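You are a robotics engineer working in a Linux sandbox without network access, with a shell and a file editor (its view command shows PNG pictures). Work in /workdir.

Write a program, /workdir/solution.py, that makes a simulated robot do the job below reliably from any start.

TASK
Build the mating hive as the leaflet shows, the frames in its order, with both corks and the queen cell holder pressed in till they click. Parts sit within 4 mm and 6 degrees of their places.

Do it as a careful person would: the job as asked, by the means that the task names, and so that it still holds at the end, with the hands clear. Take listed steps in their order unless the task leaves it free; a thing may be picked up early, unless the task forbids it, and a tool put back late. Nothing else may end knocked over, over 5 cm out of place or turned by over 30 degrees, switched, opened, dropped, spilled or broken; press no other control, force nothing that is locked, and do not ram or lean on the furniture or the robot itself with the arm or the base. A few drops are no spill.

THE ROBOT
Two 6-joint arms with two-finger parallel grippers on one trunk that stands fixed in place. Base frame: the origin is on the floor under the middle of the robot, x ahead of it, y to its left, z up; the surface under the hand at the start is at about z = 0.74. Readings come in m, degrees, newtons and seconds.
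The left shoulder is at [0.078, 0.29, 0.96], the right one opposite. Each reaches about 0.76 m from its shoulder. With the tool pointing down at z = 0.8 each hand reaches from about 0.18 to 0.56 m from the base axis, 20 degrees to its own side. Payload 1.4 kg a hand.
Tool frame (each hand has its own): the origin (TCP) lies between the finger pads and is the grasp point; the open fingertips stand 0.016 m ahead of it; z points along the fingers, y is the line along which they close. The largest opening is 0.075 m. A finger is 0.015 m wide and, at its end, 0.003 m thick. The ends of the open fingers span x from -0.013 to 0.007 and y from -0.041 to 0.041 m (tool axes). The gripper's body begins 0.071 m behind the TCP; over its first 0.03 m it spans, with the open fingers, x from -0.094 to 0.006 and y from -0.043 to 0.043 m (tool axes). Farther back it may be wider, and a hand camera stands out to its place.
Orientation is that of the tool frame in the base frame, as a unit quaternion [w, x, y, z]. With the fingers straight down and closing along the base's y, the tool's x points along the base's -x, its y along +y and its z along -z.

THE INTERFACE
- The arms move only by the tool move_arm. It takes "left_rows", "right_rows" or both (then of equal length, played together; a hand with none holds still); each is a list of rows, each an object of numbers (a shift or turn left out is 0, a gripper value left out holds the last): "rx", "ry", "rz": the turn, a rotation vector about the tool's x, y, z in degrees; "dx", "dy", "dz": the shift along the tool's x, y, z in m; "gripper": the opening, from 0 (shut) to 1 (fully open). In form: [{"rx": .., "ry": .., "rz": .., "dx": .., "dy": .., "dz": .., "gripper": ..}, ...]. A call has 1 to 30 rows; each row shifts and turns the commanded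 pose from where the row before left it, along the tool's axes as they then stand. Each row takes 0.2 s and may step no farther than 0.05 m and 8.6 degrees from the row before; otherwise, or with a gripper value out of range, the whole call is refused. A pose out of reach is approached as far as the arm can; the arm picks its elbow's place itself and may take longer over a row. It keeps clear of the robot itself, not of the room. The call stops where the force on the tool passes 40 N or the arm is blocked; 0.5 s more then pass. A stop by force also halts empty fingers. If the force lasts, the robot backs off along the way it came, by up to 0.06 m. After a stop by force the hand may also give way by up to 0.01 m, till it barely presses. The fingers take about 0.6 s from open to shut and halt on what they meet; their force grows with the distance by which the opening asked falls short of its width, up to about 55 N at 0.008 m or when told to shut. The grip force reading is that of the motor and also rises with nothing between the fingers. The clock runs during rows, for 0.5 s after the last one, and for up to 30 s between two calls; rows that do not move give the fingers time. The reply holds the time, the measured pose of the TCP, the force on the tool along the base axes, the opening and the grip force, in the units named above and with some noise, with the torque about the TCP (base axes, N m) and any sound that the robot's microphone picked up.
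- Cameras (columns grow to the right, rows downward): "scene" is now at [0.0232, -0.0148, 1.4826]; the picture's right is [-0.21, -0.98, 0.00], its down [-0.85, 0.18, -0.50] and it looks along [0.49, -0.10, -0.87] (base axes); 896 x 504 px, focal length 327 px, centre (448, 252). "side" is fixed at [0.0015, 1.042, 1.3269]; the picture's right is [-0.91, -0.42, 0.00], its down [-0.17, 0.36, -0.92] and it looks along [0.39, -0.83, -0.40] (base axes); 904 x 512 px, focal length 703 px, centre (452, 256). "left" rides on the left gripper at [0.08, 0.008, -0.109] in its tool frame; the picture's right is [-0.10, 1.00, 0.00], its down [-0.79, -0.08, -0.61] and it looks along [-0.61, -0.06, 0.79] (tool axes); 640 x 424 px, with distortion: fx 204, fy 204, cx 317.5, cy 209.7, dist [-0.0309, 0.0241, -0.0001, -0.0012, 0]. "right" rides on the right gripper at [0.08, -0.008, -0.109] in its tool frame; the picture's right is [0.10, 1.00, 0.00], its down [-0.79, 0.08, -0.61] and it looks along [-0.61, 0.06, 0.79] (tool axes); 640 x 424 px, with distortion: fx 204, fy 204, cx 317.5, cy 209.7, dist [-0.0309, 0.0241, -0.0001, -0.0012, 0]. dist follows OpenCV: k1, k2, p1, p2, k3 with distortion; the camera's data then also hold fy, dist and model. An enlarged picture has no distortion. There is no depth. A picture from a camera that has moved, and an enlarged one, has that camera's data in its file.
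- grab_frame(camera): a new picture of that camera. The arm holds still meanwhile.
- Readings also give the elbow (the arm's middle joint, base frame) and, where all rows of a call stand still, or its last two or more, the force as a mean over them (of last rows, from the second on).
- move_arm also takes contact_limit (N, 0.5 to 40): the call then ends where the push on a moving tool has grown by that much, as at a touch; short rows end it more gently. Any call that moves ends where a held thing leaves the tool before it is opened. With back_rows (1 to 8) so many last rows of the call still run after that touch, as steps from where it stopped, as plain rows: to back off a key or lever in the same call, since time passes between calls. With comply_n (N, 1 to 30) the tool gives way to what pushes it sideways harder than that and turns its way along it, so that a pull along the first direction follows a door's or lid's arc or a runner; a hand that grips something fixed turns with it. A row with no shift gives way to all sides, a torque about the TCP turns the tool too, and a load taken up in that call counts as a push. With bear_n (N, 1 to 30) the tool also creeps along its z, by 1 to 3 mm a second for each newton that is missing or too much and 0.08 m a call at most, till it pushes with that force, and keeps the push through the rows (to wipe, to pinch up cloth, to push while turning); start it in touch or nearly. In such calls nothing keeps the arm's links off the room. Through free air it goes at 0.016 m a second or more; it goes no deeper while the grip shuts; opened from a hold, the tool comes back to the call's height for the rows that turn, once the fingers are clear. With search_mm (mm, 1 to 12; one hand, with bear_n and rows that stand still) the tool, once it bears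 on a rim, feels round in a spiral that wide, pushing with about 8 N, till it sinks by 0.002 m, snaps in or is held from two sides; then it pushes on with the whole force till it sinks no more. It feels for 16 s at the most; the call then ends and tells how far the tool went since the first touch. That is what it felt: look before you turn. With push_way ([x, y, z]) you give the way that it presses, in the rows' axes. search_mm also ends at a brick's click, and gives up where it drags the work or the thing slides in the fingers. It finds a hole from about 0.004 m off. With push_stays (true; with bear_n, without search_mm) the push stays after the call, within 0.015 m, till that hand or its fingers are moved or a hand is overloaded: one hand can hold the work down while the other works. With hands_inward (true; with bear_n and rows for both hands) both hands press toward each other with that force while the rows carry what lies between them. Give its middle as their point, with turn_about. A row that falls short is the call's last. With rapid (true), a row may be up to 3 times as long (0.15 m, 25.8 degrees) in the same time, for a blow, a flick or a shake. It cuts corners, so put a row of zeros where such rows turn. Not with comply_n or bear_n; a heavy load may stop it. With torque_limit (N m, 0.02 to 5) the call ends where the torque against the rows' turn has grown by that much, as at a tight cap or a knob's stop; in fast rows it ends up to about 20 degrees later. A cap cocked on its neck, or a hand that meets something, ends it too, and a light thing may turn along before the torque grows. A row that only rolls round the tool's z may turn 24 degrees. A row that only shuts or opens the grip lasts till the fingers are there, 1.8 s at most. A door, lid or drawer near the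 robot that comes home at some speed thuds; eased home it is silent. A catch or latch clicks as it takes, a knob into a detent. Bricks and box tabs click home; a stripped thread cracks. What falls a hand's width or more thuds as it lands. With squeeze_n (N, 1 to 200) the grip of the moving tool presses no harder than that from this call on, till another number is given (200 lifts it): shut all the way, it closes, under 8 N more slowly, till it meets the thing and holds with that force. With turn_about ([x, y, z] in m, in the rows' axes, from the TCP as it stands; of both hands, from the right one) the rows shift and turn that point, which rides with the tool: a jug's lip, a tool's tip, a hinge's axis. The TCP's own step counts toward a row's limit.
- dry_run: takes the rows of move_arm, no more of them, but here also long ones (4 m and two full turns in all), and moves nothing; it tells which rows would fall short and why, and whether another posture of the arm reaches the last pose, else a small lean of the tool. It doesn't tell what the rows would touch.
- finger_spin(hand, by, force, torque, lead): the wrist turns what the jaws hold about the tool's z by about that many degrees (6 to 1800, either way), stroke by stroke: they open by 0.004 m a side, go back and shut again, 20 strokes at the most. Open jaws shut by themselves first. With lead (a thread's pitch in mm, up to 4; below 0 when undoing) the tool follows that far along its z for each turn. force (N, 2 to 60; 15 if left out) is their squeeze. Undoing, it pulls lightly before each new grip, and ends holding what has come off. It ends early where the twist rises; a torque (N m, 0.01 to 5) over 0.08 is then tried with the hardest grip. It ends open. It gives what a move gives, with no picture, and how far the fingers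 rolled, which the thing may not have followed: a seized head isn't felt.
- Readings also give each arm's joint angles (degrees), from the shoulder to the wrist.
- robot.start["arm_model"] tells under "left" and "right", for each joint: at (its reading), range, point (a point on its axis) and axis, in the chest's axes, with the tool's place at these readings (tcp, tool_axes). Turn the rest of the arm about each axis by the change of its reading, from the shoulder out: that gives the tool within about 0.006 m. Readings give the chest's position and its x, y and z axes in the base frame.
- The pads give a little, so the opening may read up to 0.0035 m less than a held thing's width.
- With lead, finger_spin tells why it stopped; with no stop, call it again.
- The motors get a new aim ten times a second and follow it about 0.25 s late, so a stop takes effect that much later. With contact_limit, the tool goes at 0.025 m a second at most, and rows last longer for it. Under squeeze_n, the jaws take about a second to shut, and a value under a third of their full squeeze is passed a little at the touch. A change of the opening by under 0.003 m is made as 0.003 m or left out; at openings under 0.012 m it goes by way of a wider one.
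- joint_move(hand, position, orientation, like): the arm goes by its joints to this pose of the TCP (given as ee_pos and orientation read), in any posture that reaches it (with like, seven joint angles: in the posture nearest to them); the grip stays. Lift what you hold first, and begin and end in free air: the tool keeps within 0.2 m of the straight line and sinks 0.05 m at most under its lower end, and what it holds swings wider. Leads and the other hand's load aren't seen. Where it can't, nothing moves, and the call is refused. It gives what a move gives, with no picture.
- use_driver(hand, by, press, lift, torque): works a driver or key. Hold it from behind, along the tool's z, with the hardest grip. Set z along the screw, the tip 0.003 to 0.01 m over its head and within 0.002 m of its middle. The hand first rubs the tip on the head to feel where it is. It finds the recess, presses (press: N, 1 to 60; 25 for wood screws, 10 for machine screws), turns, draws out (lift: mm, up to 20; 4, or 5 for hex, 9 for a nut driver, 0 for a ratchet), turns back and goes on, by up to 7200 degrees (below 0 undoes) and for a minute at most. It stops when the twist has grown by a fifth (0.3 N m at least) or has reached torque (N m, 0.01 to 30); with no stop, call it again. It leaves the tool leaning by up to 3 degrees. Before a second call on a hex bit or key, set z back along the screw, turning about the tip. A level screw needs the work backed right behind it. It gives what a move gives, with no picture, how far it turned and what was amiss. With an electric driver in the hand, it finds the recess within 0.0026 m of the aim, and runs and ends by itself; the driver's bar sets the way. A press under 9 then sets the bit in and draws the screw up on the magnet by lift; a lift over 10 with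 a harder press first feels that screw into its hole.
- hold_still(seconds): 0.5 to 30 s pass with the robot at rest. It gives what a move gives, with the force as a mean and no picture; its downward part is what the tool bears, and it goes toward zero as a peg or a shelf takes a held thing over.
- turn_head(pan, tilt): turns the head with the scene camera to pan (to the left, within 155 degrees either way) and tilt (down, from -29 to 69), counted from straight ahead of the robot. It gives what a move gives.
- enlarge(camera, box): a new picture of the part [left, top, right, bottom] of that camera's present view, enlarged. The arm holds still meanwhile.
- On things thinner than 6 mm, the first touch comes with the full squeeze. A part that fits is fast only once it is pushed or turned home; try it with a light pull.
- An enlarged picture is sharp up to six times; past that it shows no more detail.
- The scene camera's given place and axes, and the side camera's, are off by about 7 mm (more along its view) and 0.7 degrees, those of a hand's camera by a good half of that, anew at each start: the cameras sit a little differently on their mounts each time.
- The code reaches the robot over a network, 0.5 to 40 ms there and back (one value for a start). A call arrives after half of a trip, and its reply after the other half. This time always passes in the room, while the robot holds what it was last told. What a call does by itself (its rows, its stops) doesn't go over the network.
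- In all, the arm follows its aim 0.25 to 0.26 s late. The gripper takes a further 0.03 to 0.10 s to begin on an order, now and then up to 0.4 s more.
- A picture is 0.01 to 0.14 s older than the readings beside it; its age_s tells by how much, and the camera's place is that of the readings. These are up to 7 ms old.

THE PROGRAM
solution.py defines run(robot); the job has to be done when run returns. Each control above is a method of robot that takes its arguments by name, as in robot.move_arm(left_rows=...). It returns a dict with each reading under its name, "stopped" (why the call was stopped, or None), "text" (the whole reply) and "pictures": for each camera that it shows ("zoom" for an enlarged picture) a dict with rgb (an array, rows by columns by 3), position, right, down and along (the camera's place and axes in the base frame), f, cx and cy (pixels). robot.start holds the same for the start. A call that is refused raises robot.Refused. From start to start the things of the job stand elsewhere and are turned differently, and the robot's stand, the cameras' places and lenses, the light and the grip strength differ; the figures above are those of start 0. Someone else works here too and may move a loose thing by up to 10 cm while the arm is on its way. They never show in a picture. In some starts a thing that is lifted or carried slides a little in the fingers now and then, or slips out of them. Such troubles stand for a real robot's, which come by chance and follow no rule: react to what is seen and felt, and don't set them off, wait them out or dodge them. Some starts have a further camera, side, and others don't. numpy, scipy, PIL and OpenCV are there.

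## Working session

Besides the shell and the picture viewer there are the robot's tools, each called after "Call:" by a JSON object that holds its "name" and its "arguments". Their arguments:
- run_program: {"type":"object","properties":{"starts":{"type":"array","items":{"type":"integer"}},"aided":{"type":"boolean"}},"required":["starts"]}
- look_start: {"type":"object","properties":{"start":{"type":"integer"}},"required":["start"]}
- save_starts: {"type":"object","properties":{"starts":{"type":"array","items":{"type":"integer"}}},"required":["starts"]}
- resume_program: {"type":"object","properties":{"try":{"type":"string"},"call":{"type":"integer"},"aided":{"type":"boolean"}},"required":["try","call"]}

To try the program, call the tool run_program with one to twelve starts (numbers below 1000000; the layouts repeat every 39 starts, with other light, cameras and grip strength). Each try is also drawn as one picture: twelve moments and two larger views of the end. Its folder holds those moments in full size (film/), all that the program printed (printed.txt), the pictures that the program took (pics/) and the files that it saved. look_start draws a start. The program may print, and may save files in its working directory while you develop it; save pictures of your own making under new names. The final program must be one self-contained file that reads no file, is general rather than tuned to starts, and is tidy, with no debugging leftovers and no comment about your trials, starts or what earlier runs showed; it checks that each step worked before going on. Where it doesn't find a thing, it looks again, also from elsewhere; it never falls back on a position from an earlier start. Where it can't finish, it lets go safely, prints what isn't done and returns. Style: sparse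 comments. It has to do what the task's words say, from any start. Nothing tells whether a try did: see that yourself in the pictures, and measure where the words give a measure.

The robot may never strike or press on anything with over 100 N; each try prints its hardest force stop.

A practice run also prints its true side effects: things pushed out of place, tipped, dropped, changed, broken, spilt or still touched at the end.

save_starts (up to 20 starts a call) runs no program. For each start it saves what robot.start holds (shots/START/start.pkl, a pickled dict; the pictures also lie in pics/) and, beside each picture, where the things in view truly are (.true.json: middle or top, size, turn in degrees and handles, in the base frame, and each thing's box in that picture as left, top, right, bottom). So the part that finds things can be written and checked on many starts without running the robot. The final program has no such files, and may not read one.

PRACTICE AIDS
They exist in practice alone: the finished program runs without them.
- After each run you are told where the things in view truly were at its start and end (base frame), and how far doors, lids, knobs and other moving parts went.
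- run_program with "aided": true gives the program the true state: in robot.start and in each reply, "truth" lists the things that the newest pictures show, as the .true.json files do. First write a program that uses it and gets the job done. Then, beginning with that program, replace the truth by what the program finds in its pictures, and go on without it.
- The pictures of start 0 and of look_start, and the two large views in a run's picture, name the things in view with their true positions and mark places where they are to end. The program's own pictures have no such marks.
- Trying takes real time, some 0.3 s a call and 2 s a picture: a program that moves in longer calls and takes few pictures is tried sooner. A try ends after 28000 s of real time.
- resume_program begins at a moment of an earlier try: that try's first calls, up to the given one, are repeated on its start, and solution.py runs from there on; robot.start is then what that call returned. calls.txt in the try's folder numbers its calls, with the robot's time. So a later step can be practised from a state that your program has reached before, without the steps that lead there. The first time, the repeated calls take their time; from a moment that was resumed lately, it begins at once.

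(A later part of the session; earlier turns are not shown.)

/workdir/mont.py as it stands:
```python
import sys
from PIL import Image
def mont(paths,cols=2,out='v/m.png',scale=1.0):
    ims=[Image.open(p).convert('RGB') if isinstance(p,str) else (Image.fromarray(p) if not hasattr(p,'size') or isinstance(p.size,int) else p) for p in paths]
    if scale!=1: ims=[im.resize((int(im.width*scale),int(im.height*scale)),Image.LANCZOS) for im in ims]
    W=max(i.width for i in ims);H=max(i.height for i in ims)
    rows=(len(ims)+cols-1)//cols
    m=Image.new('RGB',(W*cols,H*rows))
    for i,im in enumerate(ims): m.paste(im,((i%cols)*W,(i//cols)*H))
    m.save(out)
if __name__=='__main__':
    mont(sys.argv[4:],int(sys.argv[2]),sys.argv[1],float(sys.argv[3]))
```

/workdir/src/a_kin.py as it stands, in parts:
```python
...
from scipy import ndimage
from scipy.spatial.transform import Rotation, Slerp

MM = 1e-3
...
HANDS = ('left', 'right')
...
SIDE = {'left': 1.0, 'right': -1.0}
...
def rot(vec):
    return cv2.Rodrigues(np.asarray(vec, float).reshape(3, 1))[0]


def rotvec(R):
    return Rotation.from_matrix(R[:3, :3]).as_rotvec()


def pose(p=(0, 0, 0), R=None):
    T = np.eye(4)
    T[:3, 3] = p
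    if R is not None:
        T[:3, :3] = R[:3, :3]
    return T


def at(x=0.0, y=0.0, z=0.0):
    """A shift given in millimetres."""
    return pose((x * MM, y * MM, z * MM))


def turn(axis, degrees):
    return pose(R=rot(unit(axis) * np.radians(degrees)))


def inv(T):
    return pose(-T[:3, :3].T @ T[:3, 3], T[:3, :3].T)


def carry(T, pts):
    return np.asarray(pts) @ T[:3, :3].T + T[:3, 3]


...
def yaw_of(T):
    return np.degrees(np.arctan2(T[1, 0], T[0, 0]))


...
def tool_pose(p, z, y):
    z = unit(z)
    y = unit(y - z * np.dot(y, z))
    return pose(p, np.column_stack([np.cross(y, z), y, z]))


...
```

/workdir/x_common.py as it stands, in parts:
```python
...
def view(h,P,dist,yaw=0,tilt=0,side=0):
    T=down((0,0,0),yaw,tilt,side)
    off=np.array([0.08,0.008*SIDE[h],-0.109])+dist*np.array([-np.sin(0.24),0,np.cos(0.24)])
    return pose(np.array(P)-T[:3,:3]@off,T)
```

```bash
cd /workdir; cat > src/b_solid.py <<'EOF'


# ---------------------------------------------------------------- shapes (millimetres)

PAINT = {
    'table': (150, 118, 96), 'oak': (215, 152, 90), 'pine': (245, 215, 150), 'white': (245, 243, 232),
    'yellow': (240, 210, 70), 'green': (70, 150, 90), 'red': (225, 75, 65), 'blue': (65, 125, 205),
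    'slate': (115, 135, 145), 'ridge': (175, 90, 58), 'steel': (190, 175, 150), 'cork': (220, 170, 110),
    'knob': (200, 140, 88), 'orange': (240, 130, 45), 'wax': (235, 190, 90), 'comb': (75, 42, 28),
    'hole': (80, 58, 45), 'black': (42, 40, 42),
}


class Solid:
    """A convex piece: its corners, face planes and edges."""

    def __init__(self, corners, paint, smooth=False):
        self.corners = np.asarray(corners, float) * MM
        self.paint = paint
        hull = ConvexHull(self.corners)
        planes, face = [], []
        for eq in hull.equations:
            same = [i for i, p in enumerate(planes) if p[:3] @ eq[:3] > 0.9999]
            face.append(same[0] if same else len(planes))
            if not same:
                planes.append(eq)
        self.planes = np.array(planes)
        self.edges = []
        for i, (tri, near) in enumerate(zip(hull.simplices, hull.neighbors)):
            for k in range(3):
                if near[k] > i and face[near[k]] != face[i]:
                    n1, n2 = self.planes[face[i], :3], self.planes[face[near[k]], :3]
                    self.edges.append((tri[k - 1], tri[k - 2], n1, n2, smooth and n1 @ n2 > 0.9))

    def depth(self, pts):
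        """Signed distance of points from the nearest face (below 0: inside)."""
        return (pts @ self.planes[:, :3].T + self.planes[:, 3]).max(-1)


def block(xs, ys, zs, paint):
    xs, ys = [(-v / 2, v / 2) if np.isscalar(v) else v for v in (xs, ys)]
    return Solid(list(itertools.product(xs, ys, zs)), paint)


def slab(outline, ys, paint):
    """An outline in x and z, drawn out along y."""
    ys = (-ys / 2, ys / 2) if np.isscalar(ys) else ys
    return Solid([(x, y, z) for x, z in outline for y in ys], paint)


def beam(outline, xs, paint):
    """An outline in y and z, drawn out along x."""
    return Solid([(x, y, z) for y, z in outline for x in xs], paint)


def peg(x, y, rings, paint):
    """A turned piece given by (diameter, z) rings."""
    t = np.arange(24) * np.pi / 12
    return Solid([(x + d / 2 * np.cos(a), y + d / 2 * np.sin(a), z) for d, z in rings for a in t], paint, True)


class Shape:
    """Convex pieces, with points along the edges that a picture can show."""

    def __init__(self, solids, marks=()):
        self.solids = list(solids) + list(marks)
        self.hard = list(solids)
        self.corners = np.vstack([s.corners for s in self.solids])
        self.first = np.cumsum([0] + [len(s.corners) for s in self.solids])
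        ends, share, facts = [], [], []
        for s, first in zip(self.solids, self.first):
            for a, b, n1, n2, smooth in s.edges:
                n = int(np.linalg.norm(s.corners[a] - s.corners[b]) / MM + 0.7)
                for k in range(n):
                    ends.append((first + a, first + b))
                    share.append((k + 0.5) / n)
                    facts.append((*n1, *n2, smooth))
        ends, share, facts = np.array(ends), np.array(share)[:, None], np.array(facts)
        a, b = self.corners[ends[:, 0]], self.corners[ends[:, 1]]
        pts, n1, n2 = a + share * (b - a), facts[:, :3], facts[:, 3:6]
        buried = np.zeros((3, len(pts)), bool)
        for k, d in enumerate((n1 + n2, n1 - n2, n2 - n1)):
            for s in self.solids:
                buried[k] |= s.depth(pts + 0.1 * MM * d) < -1e-7
        keep = ~buried[0] & (np.abs(np.sum(n1 * n2, 1)) > 0.1) | ~buried.all(0)
        self.ends, self.share = ends[keep], share[keep]
        self.pts, self.n1, self.n2, self.smooth = pts[keep], n1[keep], n2[keep], facts[keep, 6] > 0
        self.dirs = ((b - a) / np.linalg.norm(b - a, axis=1)[:, None])[keep]
        self.rank = (np.arange(len(self.pts)) * 0.6180339887) % 1
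        self.low, self.high = self.corners.min(0), self.corners.max(0)
        self.centre = (self.low + self.high) / 2
        self.radius = np.linalg.norm(self.high - self.low) / 2


class Thing:
    def __init__(self, name, shape, T=None):
        self.name, self.shape, self.T = name, shape, T

    @property
    def centre(self):
        return carry(self.T, self.shape.centre)
EOF
sed -i 's/^from scipy.spatial.transform import Rotation, Slerp/from scipy.spatial import ConvexHull\nfrom scipy.spatial.transform import Rotation/' src/a_kin.py
cat > src/d_see.py <<'EOF'


# ---------------------------------------------------------------- pictures

TABLE_Z = 0.74
TONE = np.array([[0.25, 0.25, 0.25], [1.0, -1.0, 0.0], [0.4, 0.4, -0.8]], np.float32)


def tone(rgb):
    """Brightness and two colour axes, on a log scale."""
    return np.log(np.asarray(rgb, np.float32) + 25) @ TONE.T


class View:
    """A picture without distortion and the pose of its camera (x right, y down, z along)."""

    def __init__(self, pic):
        self.f, self.c = float(pic['f']), np.array([pic['cx'], pic['cy']], float) - 0.5
        self.rgb = np.ascontiguousarray(pic['rgb'], np.uint8)
        if pic.get('dist') is not None:
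            K = np.array([[self.f, 0, self.c[0]], [0, self.f, self.c[1]], [0, 0, 1]])
            self.rgb = cv2.undistort(self.rgb, K, np.array(pic['dist'], float))
        self.size = np.array(self.rgb.shape[1::-1])
        self.told = tool_pose(pic['position'], pic['along'], np.array(pic['down'], float))
        self.T = self.told
        self.soft = cv2.GaussianBlur(self.rgb.astype(np.float32), (0, 0), 0.8)
        self.tone = tone(self.soft)

    def pixels(self, local):
        return local[..., :2] / np.maximum(local[..., 2:], 1e-3) * self.f + self.c

    def project(self, pts):
        return self.pixels(carry(inv(self.T), pts))

    def rays(self, uv):
        uv = np.asarray(uv, float)
        return np.concatenate([(uv - self.c) / self.f, np.ones(uv.shape[:-1] + (1,))], -1)

    def on_level(self, uv, z):
        d = self.rays(uv) @ self.T[:3, :3].T
        return self.T[:3, 3] + d * ((z - self.T[2, 3]) / d[..., 2:])

    def inside(self, uv, rim=3):
        return np.all((uv >= rim) & (uv <= self.size - 1 - rim), -1)

    def cast(self, uv, things):
        """What the rays through these pixels meet first: depth, index of the thing and expected tone."""
        rays = self.rays(uv)
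        depth, who = np.full(len(uv), np.inf), np.full(len(uv), -1)
        paint, up = np.tile(np.array(PAINT['table'], float), (len(uv), 1)), np.ones(len(uv))
        for k, thing in enumerate(things):
            M = inv(self.T) @ thing.T
            shape = thing.shape
            local = carry(M, shape.corners)
            px = self.pixels(local)
            low, high = np.minimum.reduceat(px, shape.first[:-1]), np.maximum.reduceat(px, shape.first[:-1])
            ahead = np.maximum.reduceat(local[:, 2], shape.first[:-1]) > 0.01
            some = np.flatnonzero(np.all((uv >= px.min(0)) & (uv <= px.max(0)), 1))
            if not len(some):
                continue
            u, v = uv[some].T
            eye, dirs = inv(M)[:3, 3], rays[some] @ M[:3, :3]
            for j in np.flatnonzero(ahead & np.all((high >= 0) & (low <= self.size), 1)):
                pick = np.flatnonzero((u >= low[j, 0]) & (u <= high[j, 0]) & (v >= low[j, 1]) & (v <= high[j, 1]))
                if not len(pick):
                    continue
                solid = shape.solids[j]
                slope = dirs[pick] @ solid.planes[:, :3].T
                t = -(solid.planes[:, :3] @ eye + solid.planes[:, 3]) / np.where(slope == 0, 1e-12, slope)
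                enter = np.where(slope < 0, t, -np.inf)
                face, near = enter.argmax(1), enter.max(1)
                hit = (near < np.where(slope >= 0, t, np.inf).min(1)) & (near > 0) & (near < depth[some[pick]])
                i = some[pick[hit]]
                depth[i], who[i], paint[i] = near[hit], k, PAINT[solid.paint]
                up[i] = solid.planes[face[hit], :3] @ thing.T[2, :3]
        return depth, who, paint * (0.66 + 0.34 * np.clip(up, -0.5, 1))[:, None]


class Edges:
    """The visible edge points of some things in a view, and how well the picture fits them at each offset."""

    def __init__(self, view, things, hiders, reach, most):
        self.view = view
        rows = []
        for k, thing in enumerate(things):
            s, M = thing.shape, inv(view.T) @ thing.T
            sight = inv(M)[:3, 3] - s.pts
            f1, f2 = np.sum(sight * s.n1, 1) > 0, np.sum(sight * s.n2, 1) > 0
            local = carry(M, s.pts)
            uv = view.pixels(local)
            along = view.pixels(local + 0.1 * MM * s.dirs @ M[:3, :3].T) - uv
            pace = np.linalg.norm(along, axis=1) * 10 + 1e-9
            i = np.flatnonzero(np.where(s.smooth, f1 != f2, f1 | f2) & (local[:, 2] > 0.02) & view.inside(uv, 4)
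                               & (s.rank < pace / 2.5))
            rank = s.rank[i] / pace[i]
            i = i[np.argsort(rank)[:most]]
            rows.append((np.full(len(i), k), i, local[i], uv[i], along[i] * 10 / pace[i, None]))
        who, index, local, uv, along = [np.concatenate(c) for c in zip(*rows)]
        normal = along[:, ::-1] * [-1, 1]
        n = len(uv)
        depth, hit, colour = view.cast(np.vstack([uv, uv - 1.6 * normal, uv + 1.6 * normal]), list(things) + list(hiders))
        depth, hit, colour = depth.reshape(3, n), hit.reshape(3, n), colour.reshape(3, n, 3)
        step = tone(colour[2]) - tone(colour[1])
        size = np.linalg.norm(step, axis=1)
        jump = np.abs(np.minimum(depth[1], 9) - np.minimum(depth[2], 9)) > 0.008
        clear = (depth[0] > local[:, 2] - 0.6 * MM) & np.all((depth[1:] > local[:, 2] - 0.01) | (hit[1:] == who), 0)
        keep = clear & ((size > 0.06) | jump) & (carry(view.T, local)[:, 2] > TABLE_Z - 0.02)
        self.who, self.index, self.local = who[keep], index[keep], local[keep]
        self.uv, self.normal, self.along = uv[keep], normal[keep], along[keep]
        self.step, self.trust = step[keep], np.clip(size[keep] / 0.25, 0.3, 1)
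        self.reach = int(reach)
        if len(self.uv):
            self.measure()

    def measure(self):
        t = np.arange(-self.reach - 3, self.reach + 4, dtype=np.float32)
        line = (self.uv[:, None] + t[:, None] * self.normal[:, None]).astype(np.float32)
        strip = 0
        for s in (-1.5, 0, 1.5):
            m = line + (s * self.along[:, None]).astype(np.float32)
            strip = strip + cv2.remap(self.view.soft, m[..., 0], m[..., 1], cv2.INTER_LINEAR, borderMode=cv2.BORDER_REPLICATE) / 3
        shade = tone(strip)
        self.slope = np.linalg.norm(strip[:, 4:-2] - strip[:, 2:-4], axis=2)
        step = shade[:, 5:-1] - shade[:, 1:-5]
        size = np.linalg.norm(step, axis=2)
        want = np.linalg.norm(self.step, axis=1)[:, None]
        agree = np.sum(step * self.step[:, None], 2) / (size * want + 1e-6)
        agree = np.where(want > 0.06, 0.08 + 0.92 * np.clip(agree + 0.1, 0, 1) ** 2, 0.6)
        peak = self.slope >= ndimage.maximum_filter1d(self.slope, 3, axis=1)
        peak[:, [0, -1]] = False
        half = 0.03 + 0.25 * want
        self.score = peak * agree * size ** 2 / (size ** 2 + half ** 2) * self.slope / (self.slope + 5)

    def pull(self):
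        """How far each point moves across its edge (pixels) per metre that it shifts in the room."""
        z = self.local[:, 2:]
        g = np.hstack([self.normal, -np.sum(self.normal * self.local[:, :2], 1, keepdims=True) / z]) * self.view.f / z
        return g @ self.view.T[:3, :3].T

    def match(self, offset, width):
        """The best edge near the given offsets: its offset and score."""
        t = np.arange(-self.reach, self.reach + 1)
        rows = np.arange(len(offset))
        k = np.clip((self.score / (1 + ((t - offset[:, None]) / width) ** 2)).argmax(1), 1, len(t) - 2)
        a, b, c = [self.slope[rows, k + d] for d in (-1, 0, 1)]
        return t[k] + np.clip((a - c) / np.minimum(2 * (a - 2 * b + c), -1e-6), -0.6, 0.6), self.score[rows, k]


def leeway(mm, degrees, axes=None):
    """The ways (shift, turn) in which a pose may be off, as columns of one standard deviation."""
    R = np.eye(3) if axes is None else axes[:3, :3]
    sigma = np.r_[np.broadcast_to(mm, 3) * MM, np.radians(np.broadcast_to(degrees, 3))]
    return (np.kron(np.eye(2), R) * sigma)[:, sigma > 0]


def motion(twist, pivot):
    R = rot(twist[3:])
    return pose(pivot + twist[:3] - R @ pivot, R)


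class Unknown:
    """Things, or cameras, that are off by one common rigid motion about a pivot."""

    def __init__(self, members, pivot, ways):
        self.members, self.pivot, self.ways = list(members), np.array(pivot, float), ways
        self.start = [m.T for m in members]
        self.x = np.zeros(ways.shape[1])

    def set(self, x):
        self.x = x
        M = motion(self.ways @ x, self.pivot)
        for m, T in zip(self.members, self.start):
            m.T = M @ T

    def effect(self, edges, things):
        g, pts = edges.pull(), carry(edges.view.T, edges.local)
        J = np.hstack([g, np.cross(pts - self.pivot - self.ways[:3] @ self.x, g)]) @ self.ways
        if edges.view in self.members:
            return -J
        return J * np.isin(edges.who, [k for k, t in enumerate(things) if t in self.members])[:, None]


def hunt(sets, J, x, rng):
    """A wide search for the unknowns, on the edge scores at hand."""
    reach = max(e.reach for e in sets)
    score = np.vstack([np.pad(e.score * e.trust[:, None], ((0, 0), (reach - e.reach,) * 2)) for e in sets]).astype(np.float32)
    rows = np.arange(len(score))[:, None] * (2 * reach + 1)
    strength, basis = np.linalg.eigh(J.T @ J / len(J))
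    strength = np.sqrt(np.maximum(strength, 1e-9))
    tries = rng.standard_normal((len(x), 1500)) * rng.uniform(0.2, 1.4, 1500) - x[:, None]
    tries[:, 0] = 0
    width = max(1.5, reach / 5)
    while True:
        wide = cv2.GaussianBlur(cv2.dilate(score, np.ones((1, 2 * int(width / 2) + 1))), (0, 1), width / 2)
        wide -= 0.7 * wide.mean(1, keepdims=True)
        wide[:, [0, -1]] = 0
        k = np.clip(J.astype(np.float32) @ tries.astype(np.float32) + (reach + 0.5), 0, 2 * reach).astype(np.int32)
        worth = wide.ravel()[k + rows].mean(0) - 0.002 * np.sum((tries + x[:, None]) ** 2, 0)
        best = tries[:, np.argsort(-worth)[:24]]
        if width < 1.2:
            return best[:, 0]
        spread = np.minimum(0.45 * width / strength, 0.5)[:, None]
        tries = np.tile(best, 25) + basis @ (spread * rng.standard_normal((len(x), 600)) * rng.uniform(0.2, 1, 600))
        tries[:, :24] = best
        width *= 0.75


def fit(views, things, hiders, unknowns, most=500, wide=True):
    """Moves the unknowns till the things' edges lie on the pictures' edges. Returns each thing's share of matched edge."""
    rng = np.random.default_rng(1)
    cuts = np.cumsum([len(u.x) for u in unknowns])[:-1]
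    share = {t: (0.0, 0) for t in things}
    for stage in range(0 if wide else 1, 3):
        sets = [Edges(v, things, hiders, 6, most // 2 if stage == 0 else most) for v in views]
        sets = [e for e in sets if len(e.uv) > 4]
        if not sets:
            break
        Js = [np.hstack([u.effect(e, things) for u in unknowns]) for e in sets]
        J, x = np.vstack(Js), np.concatenate([u.x for u in unknowns])
        dx = np.zeros(len(x))
        if stage == 0:
            for e, Je in zip(sets, Js):
                e.reach = int(np.clip(2.5 * np.percentile(np.linalg.norm(Je, axis=1), 85), 6, 90))
                e.measure()
            dx = hunt(sets, J, x, rng)
        trust = np.concatenate([e.trust for e in sets])
        for width in (2.5, 1.8, 1.2, 1.0, 1.0):
            found, score = np.hstack([e.match(Je @ dx, 1.5 * width) for e, Je in zip(sets, Js)])
            miss = found - J @ dx
            w = 0.6 * trust * score / (1 + (miss / width) ** 2) ** 2
            H = (J.T * w) @ J + np.eye(len(x))
            dx = dx + np.linalg.solve(H, J.T @ (w * miss) - x - dx)
        spread = np.linalg.inv(H)
        for u, i in zip(unknowns, np.split(np.arange(len(x)), cuts)):
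            u.set((x + dx)[i])
            u.doubt = u.ways @ spread[np.ix_(i, i)] @ u.ways.T
        who = np.concatenate([e.who for e in sets])
        good = np.minimum(score / 0.4, 1) * (np.abs(found - J @ dx) < 1.6)
        share = {t: (np.sum((good * trust)[who == k]) / (np.sum(trust[who == k]) + 1e-6), int(np.sum(who == k)))
                 for k, t in enumerate(things)}
    return share
EOF
cat > dims.py <<'EOF'
D=dict(
 bl=278,bw=146,bz=20,pox=135.5,pix=110.,poy=68,piy=42.5,pz=118,g1=46.5,g2=57.5,gdx=115,e1=115.5,e2=126.5,edy=48.5,ll=168,lw=100,lz=18,lz0=6,
 wl=228,wt=10,wh=92,wc=2,pitch=26,nw=12,nz=81,nc=2,ncz=3,
 el=95,r1=18.5,r2=24,r3=14,rg=4,ro=7,rz=35,ew=26,ez=8,vw=24,vz0=12,vz1=30,
 sw=36,st=3,sh=50,hw=12,hd=17,hz0=42,hz1=62,
 fl=124,fb=98,ft=15,lt=10,fh=80,fz=68,fw=88,fs=14,fsb=5,dw=88,dt=10,gw=20,gl=86,gz=76,
 rl=292,rwd=130,rbz=6,rp1=136,rp2=146,ry1=52,ry2=62,rrz=80,rr0=68,rbl=19,rbh=86,rpitch=36,
 wrl=240,wr0=-22,wr1=118,wrz=8,wy1=50,wy2=98,ex=62,bk0=31,bk1=45,bkt=8,bkz=28,bkg=5.6,sb0=50,sb1=65,
 tl=234,tw=40,tz=5,tb=50,tbz=32,th=14,ts1=40,ts2=93,tsl=33,tso=8.5,tsi=2,tsz=27,
 cl=260,cw=124,cl2=215,cw2=80,ct=5,kx=41,kd=14,kD=20,kz=22,kh=27,hx=83,hD=16,hC=16,
 ol=298,ow=166,oe=24,ot=3,oa=52,orw=16,oh=72,sl=284,swd=150,orl=296,
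 kkD=25,kkd=15,kk0=5,kk1=20,
 qD=22,q1=14,qn=15,q2=19,qc=11,q3=38,qt=5,q4=30,
)
def shapes(d):
    g=type('o',(),d); S={}
    post=[]
    for sx in (1,-1):
        for sy in (1,-1):
            def b(x,y): return block(np.array(x)*sx,np.array(y)*sy,(g.bz,g.pz),'oak')
            post+=[b((g.gdx,g.pox),(g.edy,g.poy)),b((g.pix,g.gdx),(g.g2,g.poy)),b((g.pix,g.e1),(g.piy,g.g1)),b((g.gdx,g.e1+1e-3+max(0,g.gdx-g.e1+.01)),(g.g1,g.edy)),b((g.e2,g.pox),(g.piy,g.edy))]
    S['hive']=[block(g.bl,g.bw,(0,g.bz),'oak'),block((g.bl/2,g.ll),g.lw,(g.lz0,g.lz),'yellow')]+post
    h=g.wl/2
    w=[Solid([(x*(h-c),y*(g.wt/2-c),z) for x in(1,-1) for y in (1,-1) for c,z in ((g.wc,0),(0,g.wc),(0,g.nz))],'white')]
    for k in range(-4,5):
        a,b=k*g.pitch-(g.pitch-g.nw)/2,k*g.pitch+(g.pitch-g.nw)/2
        ca=cb=g.nc
        if k==-4:a,ca=-h,0.01
        if k==4:b,cb=h,0.01
        w.append(slab([(a,g.nz),(b,g.nz),(b,g.wh-g.ncz),(b-cb,g.wh),(a+ca,g.wh),(a,g.wh-g.ncz)],g.wt,'white'))
    S['side']=w
    rails=[]
    for s in (1,-1):
        rails+=[block((s*g.r1,s*g.r2),(-5-g.rg,-5),(0,g.rz),'steel'),block((s*g.r3,s*g.r2),(-5-g.ro,-5-g.rg),(0,g.rz),'steel')]
    h=g.el/2
    S['entrance']=[block(g.el,10,(g.ez,92),'yellow'),block((-h,-g.ew/2),10,(0,g.ez),'yellow'),block((g.ew/2,h),10,(0,g.ez),'yellow')]+rails
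    S['vent']=[block(g.el,10,(g.vz1,92),'green'),block(g.el,10,(0,g.vz0),'green'),block((-h,-g.vw/2),10,(g.vz0,g.vz1),'green'),block((g.vw/2,h),10,(g.vz0,g.vz1),'green')]+rails
    for n,c in (('eslide','red'),('vslide','blue')):
        S[n]=[block(g.sw,g.st,(0,g.sh),c),block(g.hw,(-g.st/2-g.hd,-g.st/2),(g.hz0,g.hz1),c)]
    def lugs(c): return [block((s*g.fb/2,s*g.fl/2),g.lt,(g.fz,g.fh),c) for s in (1,-1)]
    for n,c,comb,ct in (('dark','red','comb',18),('honey','yellow','wax',18),('wax','white','wax',3)):
        S[n]=lugs(c)+[block(g.fb,g.ft,(g.fz,g.fh),c),block(g.fw,g.fs,(0,g.fsb),'pine'),block(g.fw-2*g.fsb,ct,(g.fsb,g.fz),comb)]+[block((s*g.fw/2,s*(g.fw/2-g.fsb)),g.fs,(g.fsb,g.fz),'pine') for s in (1,-1)]
    S['dummy']=lugs('blue')+[block(g.fb,g.ft,(g.fz,g.fh),'blue'),block(g.dw,g.dt,(0,g.fz),'blue')]
    S['feeder']=lugs('green')+[block((s*(g.gl/2-4),s*g.fb/2),g.ft,(g.fz,g.fh),'green') for s in (1,-1)]+[block(g.gl,(s*(g.gw/2-3),s*g.gw/2),(0,g.gz),'green') for s in (1,-1)]+[block((s*(g.gl/2-3),s*g.gl/2),g.gw-6,(0,g.gz),'green') for s in (1,-1)]
    r=[block(g.rwd,g.rl,(0,g.rbz),'pine')]
    for s in (1,-1):
        r.append(block((s*g.ry1,s*g.ry2),2*g.rp2,(g.rr0,g.rrz),'pine'))
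        r+=[block((s*g.ry1,s*g.ry2),(t*g.rp1,t*g.rp2),(g.rbz,g.rr0),'pine') for t in (1,-1)]
        r+=[block((s*g.ry1,s*g.ry2),(k*g.rpitch-g.rbl/2,k*g.rpitch+g.rbl/2),(g.rrz,g.rbh),'pine') for k in range(-3,4)]
    S['rack']=r
    r=[block(g.wrl,(g.wr0,g.wr1),(0,g.wrz),'pine')]
    for s in (1,-1):
        for t in (1,-1):
            r+=[block((s*g.ex+u*g.bk0,s*g.ex+u*g.bk1),(t*g.bkg,t*(g.bkg+g.bkt)),(g.wrz,g.bkz),'pine') for u in (1,-1)]
            r+=[block((s*g.sb0,s*g.sb1),(y+t*g.bkg,y+t*(g.bkg+g.bkt)),(g.wrz,g.bkz),'pine') for y in (g.wy1,g.wy2)]
    S['stand']=r
    h=g.tl/2
    S['tray']=[block(g.tl,g.tw,(0,g.tz),'pine'),block((-h,-h+g.tb),g.tw,(g.tz,g.tbz),'pine'),peg(-h+g.tb/2,0,((g.th,g.tbz-1),(g.th,g.tbz+.05)),'hole')]+[block((x-g.tsl/2,x+g.tsl/2),(s*g.tsi,s*g.tso),(g.tz,g.tsz),'pine') for x in (g.ts1,g.ts2) for s in (1,-1)]
    S['crown']=[block(g.cl2,g.cw,(0,g.ct),'pine')]+[block((s*g.cl2/2,s*g.cl/2),g.cw2,(0,g.ct),'pine') for s in (1,-1)]
    for s in (1,-1): S['crown']+=[peg(s*g.kx,0,((g.kd,g.ct),(g.kd,g.kz)),'knob'),peg(s*g.kx,0,((g.kD,g.kz),(g.kD,g.kh)),'knob')]
    S['crown']+=[peg(x,0,((dd,1),(dd,g.ct+.05)),'hole') for x,dd in ((-g.hx,g.hD),(0,g.hC),(g.hx,g.hD))]
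    S['roof']=[beam([(0,g.oa),(0,g.oa-g.ot),(s*g.ow/2,g.oe),(s*g.ow/2,g.oe-g.ot)],(-g.ol/2,g.ol/2),'slate') for s in (1,-1)]+[block(g.orl,g.orw,(g.oa-5,g.oh),'ridge'),
       beam([(-g.swd/2,0),(g.swd/2,0),(g.swd/2,g.oe-g.ot),(0,g.oa-g.ot),(-g.swd/2,g.oe-g.ot)],(-g.sl/2,g.sl/2),'ridge')]
    S['cork']=[peg(0,0,((g.kkd,0),(g.kkd,g.kk0)),'cork'),peg(0,0,((g.kkD,g.kk0),(g.kkD,g.kk1)),'cork')]
    S['holder']=[peg(0,0,((g.qD,0),(g.qD,-g.q1)),'orange'),peg(0,0,((g.qn,-g.q1),(g.qn,-g.q2)),'orange'),peg(0,0,((g.qc,-g.q2),(g.qc-2,-g.q4),(g.qt,-g.q3)),'wax')]
    return S
EOF
cat > dev.py <<'EOF'
import json,glob,pickle,os,sys,time
from PIL import Image
from mont import mont
np.set_printoptions(precision=2,suppress=True,linewidth=200)
def loadpic(p):
    p=p[:-4] if p.endswith('.png') else p
    d=json.load(open(p+'.json'));d['rgb']=np.array(Image.open(p+'.png').convert('RGB'));return d
def draw(v,things,hiders=(),k=1,col=(0,255,255),most=3000):
    im=cv2.resize(v.rgb,None,fx=k,fy=k,interpolation=cv2.INTER_CUBIC) if k!=1 else v.rgb.copy()
    if things:
        e=Edges(v,things,hiders,4,most)
        if len(e.uv):
            f,s=e.match(np.zeros(len(e.uv)),2)
            for (u,w),ok in zip(np.round((e.uv+0.5)*k-0.5).astype(int),(np.abs(f)<1.6)&(s>0.15)):
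                im[w:w+2,u:u+2]=col if ok else (255,0,255)
    return im
EOF
cat > t_dim.py <<'EOF'
for f in ('src/a_kin.py','src/b_solid.py','src/d_see.py','dev.py','dims.py'): exec(open(f).read())
def P(x,y,z,yaw): return at(x,y,z)@turn(Z,yaw)
def world(S):
    sh={k:Shape(v) for k,v in S.items()}
    W={}
    def add(n,k,T): W[n]=Thing(n,sh[k],T); W[n].kind=k
    add('hive','hive',P(541,-143,740,-89.6))
    add('s1','side',P(623,151,748,-88));add('s2','side',P(671,153,748,-88))
    add('ent','entrance',P(574.5,88,748,-88));add('vent','vent',P(570.5,212,748,-88))
    add('stand','stand',P(572.5,150,740,-88));add('rack','rack',P(403.5,208,740,-2))
    for i,k in enumerate(['dark','honey','feeder','dark','dummy','honey','wax','dark']): add('f%d'%i,k,W['rack'].T@at(0,(i-3.5)*36,12))
    add('tray','tray',P(379,-156,740,-89.3));add('crown','crown',P(387,-598,740,98));add('roof','roof',P(572,-547,740,-90))
    add('es','eslide',P(391,-379,744,-140)@turn(X,68)@at(0,8.5,-31));add('vs','vslide',P(316,-211,744,-149)@turn(X,68)@at(0,8.5,-31))
    add('c1','cork',P(437,-244,740,0));add('c2','cork',P(295,-291,740,0))
    add('holder','holder',P(330,6,751,-114)@turn(Y,-102))
    return W
if __name__=='__main__':
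    t=time.time();W=world(shapes(D));print(time.time()-t)
    V=[View(loadpic('runs/002_start0/pics/%03d_zoom'%i)) for i in range(11,16)]
    T=list(W.values())
    t=time.time()
    u=Unknown(V,V[0].T[:3,3],leeway(6,0.6))
    print({k.name:np.round(v,2) for k,v in fit(V,[W[n] for n in ('s1','s2','ent','vent','crown','roof','f0','f3','f4','f6','f7')],[W['hive'],W['rack'],W['stand']],[u]).items()},u.x,time.time()-t)
    for n in ('hive','tray','c1','c2','holder'):
        o=W[n];u=Unknown([o],o.centre,leeway((4,4,0),(0,0,2 if n!='holder' else 10)))
        print(n,fit(V,[o],[],[u])[o],o.T[:3,3]*1000,yaw_of(o.T))
    mont([draw(v,T) for v in V[:4]],2)
    pickle.dump(({n:o.T for n,o in W.items()},V[0].T@inv(V[0].told)),open('w0.pkl','wb'))
EOF
python3 t_dim.py
```

```text
0.3112032413482666
{'s1': array([  0.63, 430.  ]), 's2': array([  0.45, 361.  ]), 'ent': array([  0.77, 680.  ]), 'vent': array([  0.7, 442. ]), 'crown': array([  0.59, 448.  ]), 'roof': array([  0.48, 713.  ]), 'f0': array([  0.73, 315.  ]), 'f3': array([  0.76, 294.  ]), 'f4': array([  0.84, 305.  ]), 'f6': array([  0.63, 271.  ]), 'f7': array([  0.86, 207.  ])} [-0.71 -0.25  0.87 -0.15 -0.38 -0.82] 0.28562378883361816
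hive (np.float64(0.5874096749493374), 1230) [ 542.62 -139.56  740.  ] -89.95515856000323
tray (np.float64(0.5141695457538371), 1212) [ 376.37 -152.5   740.  ] -89.91023058134681
c1 (np.float64(0.6853574693245689), 199) [ 436.11 -242.82  740.  ] 0.016947688769745433
c2 (np.float64(0.7788618828268739), 96) [ 292.26 -290.97  740.  ] 0.027541494076506114
holder (np.float64(0.4601807729513772), 303) [326.43   6.27 751.  ] 56.12215364851987
```

View /workdir/v/m.png

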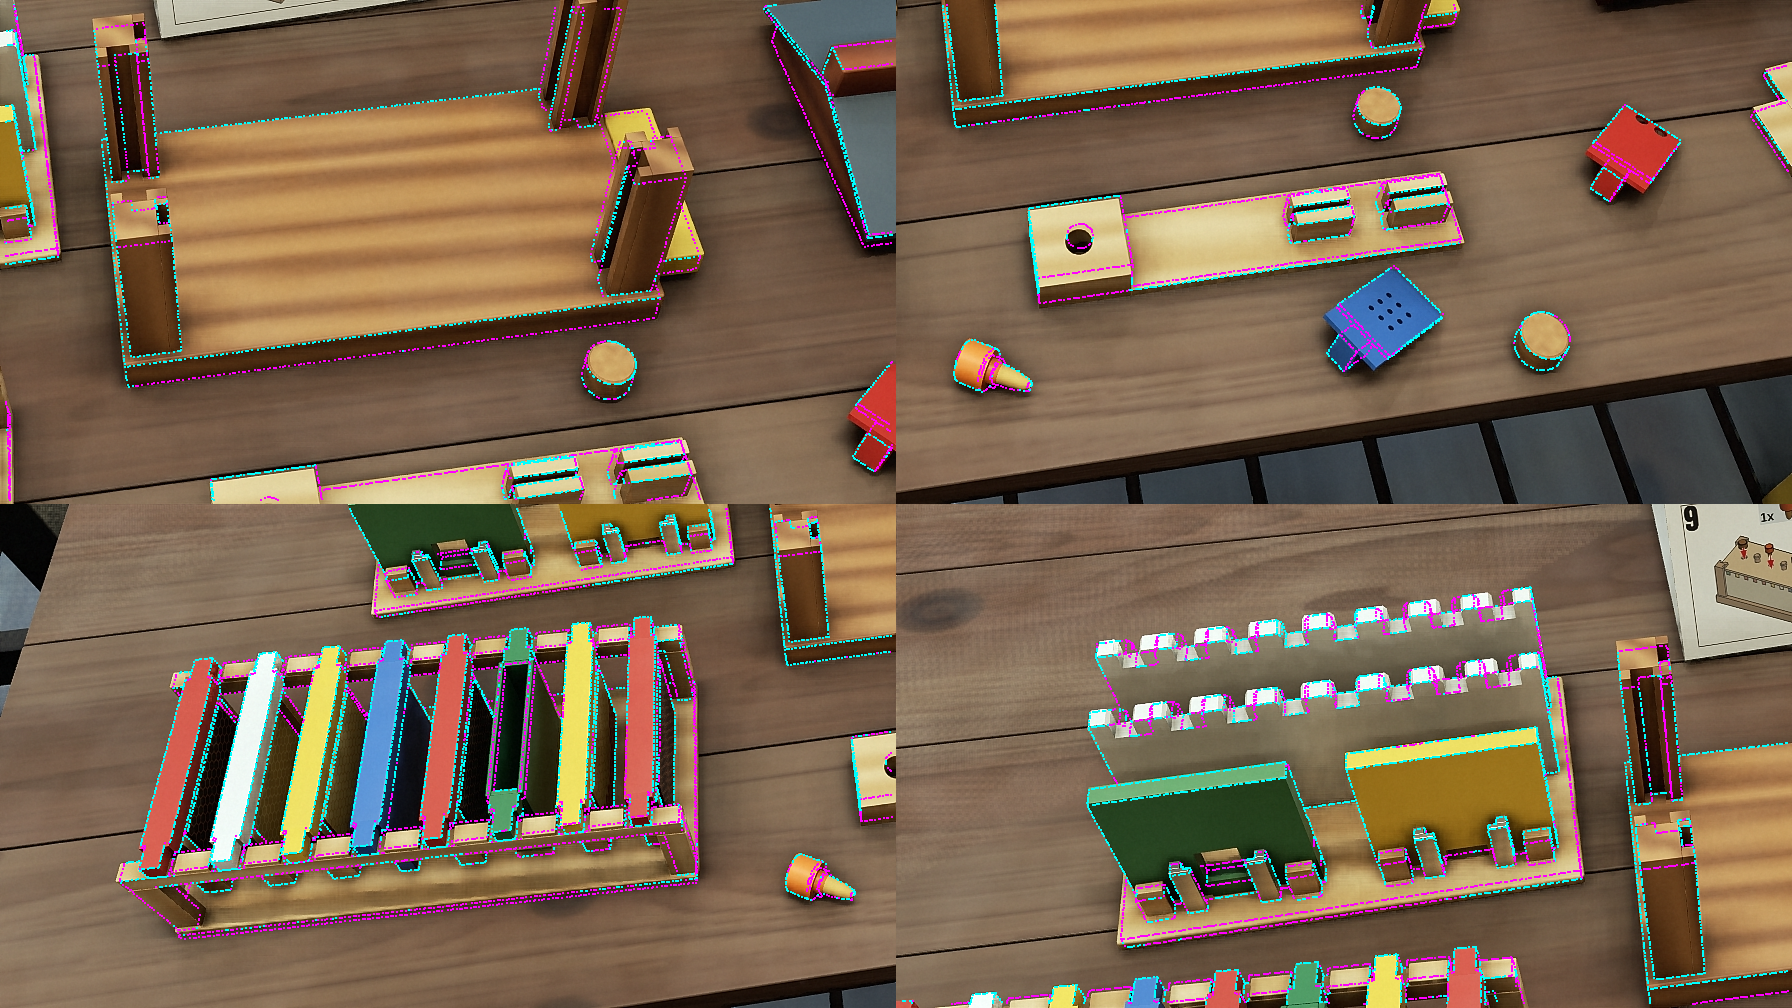

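```bash
cd /workdir; cat > t_bundle.py <<'EOF'
exec(open('t_dim.py').read().split("if __name__")[0])
def gripper_shape(w=75):
    S=[]
    for s in (1,-1):
        S.append(Solid([(x,s*(w/2+y),z) for x,y,z in ((-8,0,17),(3,0,17),(-8,4,17),(3,4,17),(8,0,-5),(8,10,-5),(8,-1,-60),(8,25,-60),(-45,-1,-60),(-45,25,-60))],'black'))
    S.append(block((-96,10),150,(-100,-58),'black'))
    return Shape(S)
G=gripper_shape()
def cam_mount(h):
    m=SIDE[h]
    return tool_pose((0.08,0.008*m,-0.109),(-0.61,-0.06*m,0.79),np.array((-0.79,-0.08*m,-0.61)))
class Dims:
    def __init__(s,d,W,sig):
        s.d0=dict(d);s.keys=[k for k in d if sig.get(k,1)>0];s.sig=np.array([sig.get(k,1.0) for k in s.keys]);s.x=np.zeros(len(s.keys));s.W=W;s.ways=np.diag(s.sig);s.members=[]
        s.deriv()
    def cur(s): return {**s.d0,**{k:s.d0[k]+a*b for k,a,b in zip(s.keys,s.sig,s.x)}}
    def deriv(s):
        global Solid
        real=Solid
        class Solid:
            def __init__(q,c,p,smooth=False): q.corners=np.asarray(c,float)*MM
        def co(d): return {k:np.vstack([q.corners for q in v]) for k,v in shapes(d).items()}
        c=s.cur();c0=co(c);s.dc={k:np.zeros(v.shape+(len(s.keys),)) for k,v in c0.items()}
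        for j,k in enumerate(s.keys):
            c1=co({**c,k:c[k]+0.01*s.sig[j]})
            for n in c0: s.dc[n][...,j]=(c1[n]-c0[n])/0.01
        Solid=real
    def set(s,x):
        s.x=x;sh={k:Shape(v) for k,v in shapes(s.cur()).items()}
        for o in s.W: o.shape=sh[o.kind]
    def effect(s,e,things):
        g=e.pull();J=np.zeros((len(g),len(s.keys)))
        for k,t in enumerate(things):
            m=e.who==k
            if not m.any() or not hasattr(t,'kind'): continue
            i=e.index[m];sh=t.shape;dc=s.dc[t.kind]
            dp=dc[sh.ends[i,0]]*(1-sh.share[i,:,None])+dc[sh.ends[i,1]]*sh.share[i,:,None]
            J[m]=np.einsum('ni,nij->nj',g[m]@t.T[:3,:3],dp)
        return J
def groups(run):
    gs=[];
    for p in sorted(glob.glob(run+'/pics/*.png')):
        n=os.path.basename(p)[:-4]
        v=View(loadpic(p));v.n=n
        if 'zoom' not in n: gs.append((n,[v]))
        else: gs[-1][1].append(v)
    return gs
def bundle(Gs,T,U,reach=6,most=500,widths=(3,2,1.5,1.2)):
    cuts=np.cumsum([len(u.x) for u in U])[:-1]
    sets=[]
    for n,vs,hid in Gs:
        for v in vs:
            e=Edges(v,T,hid,reach,most)
            if len(e.uv)>4: sets.append(e)
    Js=[np.hstack([u.effect(e,T) for u in U]).astype(np.float32) for e in sets]
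    x=np.concatenate([u.x for u in U]);dx=np.zeros(len(x))
    for width in widths:
        H=np.eye(len(x));b=-x-dx;tot=0;N=0
        for e,J in zip(sets,Js):
            f,s=e.match(J@dx,1.5*width);miss=f-J@dx
            w=0.6*e.trust*s/(1+(miss/width)**2)**2
            H+=(J.T*w.astype(np.float32))@J;b+=J.T@(w*miss);tot+=w.sum();N+=len(w)
        dx=dx+np.linalg.solve(H,b)
    sd=np.sqrt(np.diag(np.linalg.inv(H)))
    for u,i in zip(U,np.split(np.arange(len(x)),cuts)): u.set((x+dx)[i]);u.sd=sd[i]
    return tot/N
if __name__=='__main__':
    W=world(shapes(D));Ts,C=pickle.load(open('w0.pkl','rb'))
    for n in W: W[n].T=Ts[n]
    T=list(W.values())
    V=[View(loadpic('runs/002_start0/pics/%03d_zoom'%i)) for i in range(9,16)]
    for v in V: v.T=C@v.told
    Gs=[('scene',V,[])]
    for n,vs in groups('runs/004_start0'):
        k=int(n[:3]);h=n[4:]
        if k<6 or k>120: continue
        hid=[]
        if h in HANDS: hid=[Thing('g',G,vs[0].told@inv(cam_mount(h)))]
        for it,(vv,lw) in enumerate(((vs[:1],leeway(8,3) if hid else leeway(5,0.5)),(vs,leeway(3,0.7) if hid else leeway(2,.1)))):
            u=Unknown(vs+hid,vs[0].T[:3,3],lw)
            sh=fit(vv,T,hid,[u],most=300)
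        q=np.array(list(sh.values()))
        Dv=inv(vs[0].told)@vs[0].T
        print(n,len(vs),'%.2f'%(q[:,0]@q[:,1]/q[:,1].sum()),(vs[0].T[:3,3]-vs[0].told[:3,3])*1000,np.degrees(rotvec(vs[0].T@inv(vs[0].told))))
        Gs.append((n,vs[1:],hid))
    dm=Dims(D,T,{**{k:2 for k in D},**{k:0 for k in 'wl wt wh el sw fl fh cl cw ol ow oh rpitch ex wy1 wy2 wrz kh ft gw'.split()}})
    U=[dm]+[Unknown(vs+hid,vs[0].T[:3,3],leeway(5,1)) for n,vs,hid in Gs]
    for n,o in W.items():
        lw=leeway((3,3,0),(0,0,1))
        if n in ('es','vs','holder'): lw=leeway(3,5)
        if n[0]=='f' or n in('s1','s2','ent','vent'): lw=leeway((.6,.6,0.1),(0.2,0.2,0.3))
        if n[0]=='c' and n!='crown': lw=leeway((3,3,0),0)
        U.append(Unknown([o],o.centre,lw))
    for it in range(6):
        t=time.time();print(bundle(Gs,T,U,reach=(14,12,10,8,6,6)[it],widths=((6,5,4,3),(5,4,3,2),(4,3,2),(3,2,1.5),(2,1.5,1.2),(1.5,1.2))[it]),time.time()-t)
    print(' '.join('%s=%.1f%s'%(k,dm.cur()[k],'?' if s>0.3 else '') for k,s in zip(dm.keys,dm.sd)))
    for n,o in W.items(): print(n,o.T[:3,3]*1000,round(yaw_of(o.T),1),end='; ')
    pickle.dump((dm.cur(),{n:o.T for n,o in W.items()},{n:vs[0].T@inv(vs[0].told) for n,vs,h in Gs}),open('b0.pkl','wb'))
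    im={v.n:draw(v,T,hid) for n,vs,hid in Gs[1:] for v in vs}
    mont([im['%03d_zoom'%i] for i in (16,20,31,38,43,61,67,73,79,86,92,98)],3)
EOF
python3 t_bundle.py
```

```text
006_side 8 0.34 [0.83 3.44 0.87] [-0.26  0.    0.25]
015_right 3 0.53 [7.8  6.34 7.15] [-2.95  1.84 -0.24]
019_right 2 0.62 [3.99 8.56 4.87] [-3.51  0.7  -0.67]
024_right 2 0.61 [0.24 2.55 2.09] [-2.3   0.12 -0.22]
030_right 3 0.51 [-0.06  4.87  7.92] [-3.87 -0.21 -1.42]
037_right 2 0.47 [4.87 3.9  0.69] [-3.21  0.04  0.14]
042_right 2 0.52 [1.62 2.34 2.88] [-2.37  0.73 -1.67]
048_right 2 0.54 [5.36 7.42 2.06] [-2.68  0.84 -0.08]
054_right 2 0.47 [-0.41  2.09 -4.2 ] [-2.65 -1.01 -1.09]
060_right 2 0.39 [ 9.65  3.93 11.06] [-3.62  0.74 -0.03]
066_right 2 0.53 [3.08 4.68 1.2 ] [-3.29 -0.42 -0.22]
071_right 3 0.60 [6.14 1.78 3.43] [-0.37  2.57 -0.39]
078_right 2 0.56 [3.39 5.06 5.62] [-1.31  1.77 -1.55]
084_left 3 0.57 [-1.71 -4.3  -3.32] [ 0.23 -2.88 -1.31]
090_left 3 0.55 [-1.37 -2.85 -2.57] [ 0.89 -2.92 -1.35]
096_left 3 0.12 [-19.31   0.51   1.2 ] [-2.18 -1.08 -2.02]
101_left 2 0.66 [-3.5  -2.11 -7.62] [-0.09 -2.82 -1.65]
106_left 2 0.62 [-3.54 -4.31 -5.66] [-0.23 -2.86 -1.72]
111_left 2 0.69 [-3.39  0.24  2.96] [ 2.4  -3.93 -1.22]
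0.2552601510843098 1.842496395111084
0.25804111380763767 1.8526599407196045
0.26110233969148294 1.728076457977295
0.25087520354111814 1.7084825038909912
0.23956597490801357 1.692150354385376
0.23989191506100058 1.6281635761260986
bl=279.9 bw=143.6 bz=23.2 pox=136.0 pix=110.1 poy=67.7 piy=42.2 pz=128.0 g1=51.1 g2=54.9? gdx=112.3 e1=119.4 e2=130.7 edy=48.1 ll=167.9 lw=100.2 lz=23.6 lz0=7.4 wc=0.1 pitch=28.0 nw=11.3 nz=79.9 nc=1.1 ncz=2.7 r1=18.8 r2=24.1 r3=14.0 rg=4.8 ro=7.4 rz=35.7 ew=25.9? ez=1.8 vw=22.1 vz0=13.9 vz1=29.3 st=3.1 sh=58.4 hw=13.5 hd=16.8 hz0=45.9 hz1=61.2 fb=101.8 lt=10.2 fz=67.9 fw=88.0 fs=14.6 fsb=6.1 dw=87.7 dt=8.6 gl=84.0 gz=79.7 rl=295.7 rwd=127.9 rbz=6.5 rp1=132.6 rp2=148.0 ry1=52.0 ry2=62.0 rrz=79.8 rr0=66.5 rbl=17.7 rbh=83.8 wrl=243.6 wr0=-26.8 wr1=117.1 bk0=31.2 bk1=44.9 bkt=6.1 bkz=29.5 bkg=5.7 sb0=50.0? sb1=68.2 tl=234.9 tw=44.0 tz=7.8 tb=50.0 tbz=27.9 th=14.3 ts1=40.5 ts2=94.5 tsl=31.7 tso=8.9 tsi=1.8 tsz=31.8 cl2=217.9 cw2=81.7 ct=6.3 kx=41.9 kd=13.7 kD=17.8 kz=21.5 hx=84.1 hD=16.0 hC=13.7 oe=22.9 ot=5.1 oa=53.4 orw=19.7 sl=287.4 swd=161.5 orl=297.2 kkD=24.1 kkd=12.3 kk0=5.6 kk1=20.7 qD=21.9 q1=15.2 qn=10.5 q2=20.8 qc=9.7 q3=38.1 qt=2.9 q4=33.3
hive [ 540.34 -140.07  740.  ] -89.9; s1 [623.07 151.68 747.93] -88.3; s2 [671.07 152.88 747.9 ] -88.3; ent [574.54  88.29 748.04] -88.2; vent [570.83 212.33 747.98] -88.2; stand [572.55 150.25 740.  ] -88.3; rack [403.38 207.92 740.  ] -2.1; f0 [398.9   81.91 752.06] -2.0; f1 [400.24 117.89 752.  ] -2.1; f2 [401.59 154.05 752.03] -2.1; f3 [402.79 189.98 752.  ] -2.0; f4 [404.12 225.84 752.04] -2.0; f5 [405.42 261.95 752.05] -2.0; f6 [406.73 297.24 752.03] -2.0; f7 [407.86 333.59 752.04] -2.1; tray [ 375.4  -152.85  740.  ] -89.9; crown [ 388.35 -597.72  740.  ] 97.6; roof [ 572.21 -546.46  740.  ] -90.0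; es [ 411.9  -403.66  740.22] -140.3; vs [ 332.82 -238.28  740.88] -148.8; c1 [ 436.34 -242.99  740.  ] 0.0; c2 [ 293.09 -291.08  740.  ] 0.0; holder [327.59   7.26 750.99] 140.9; 
```

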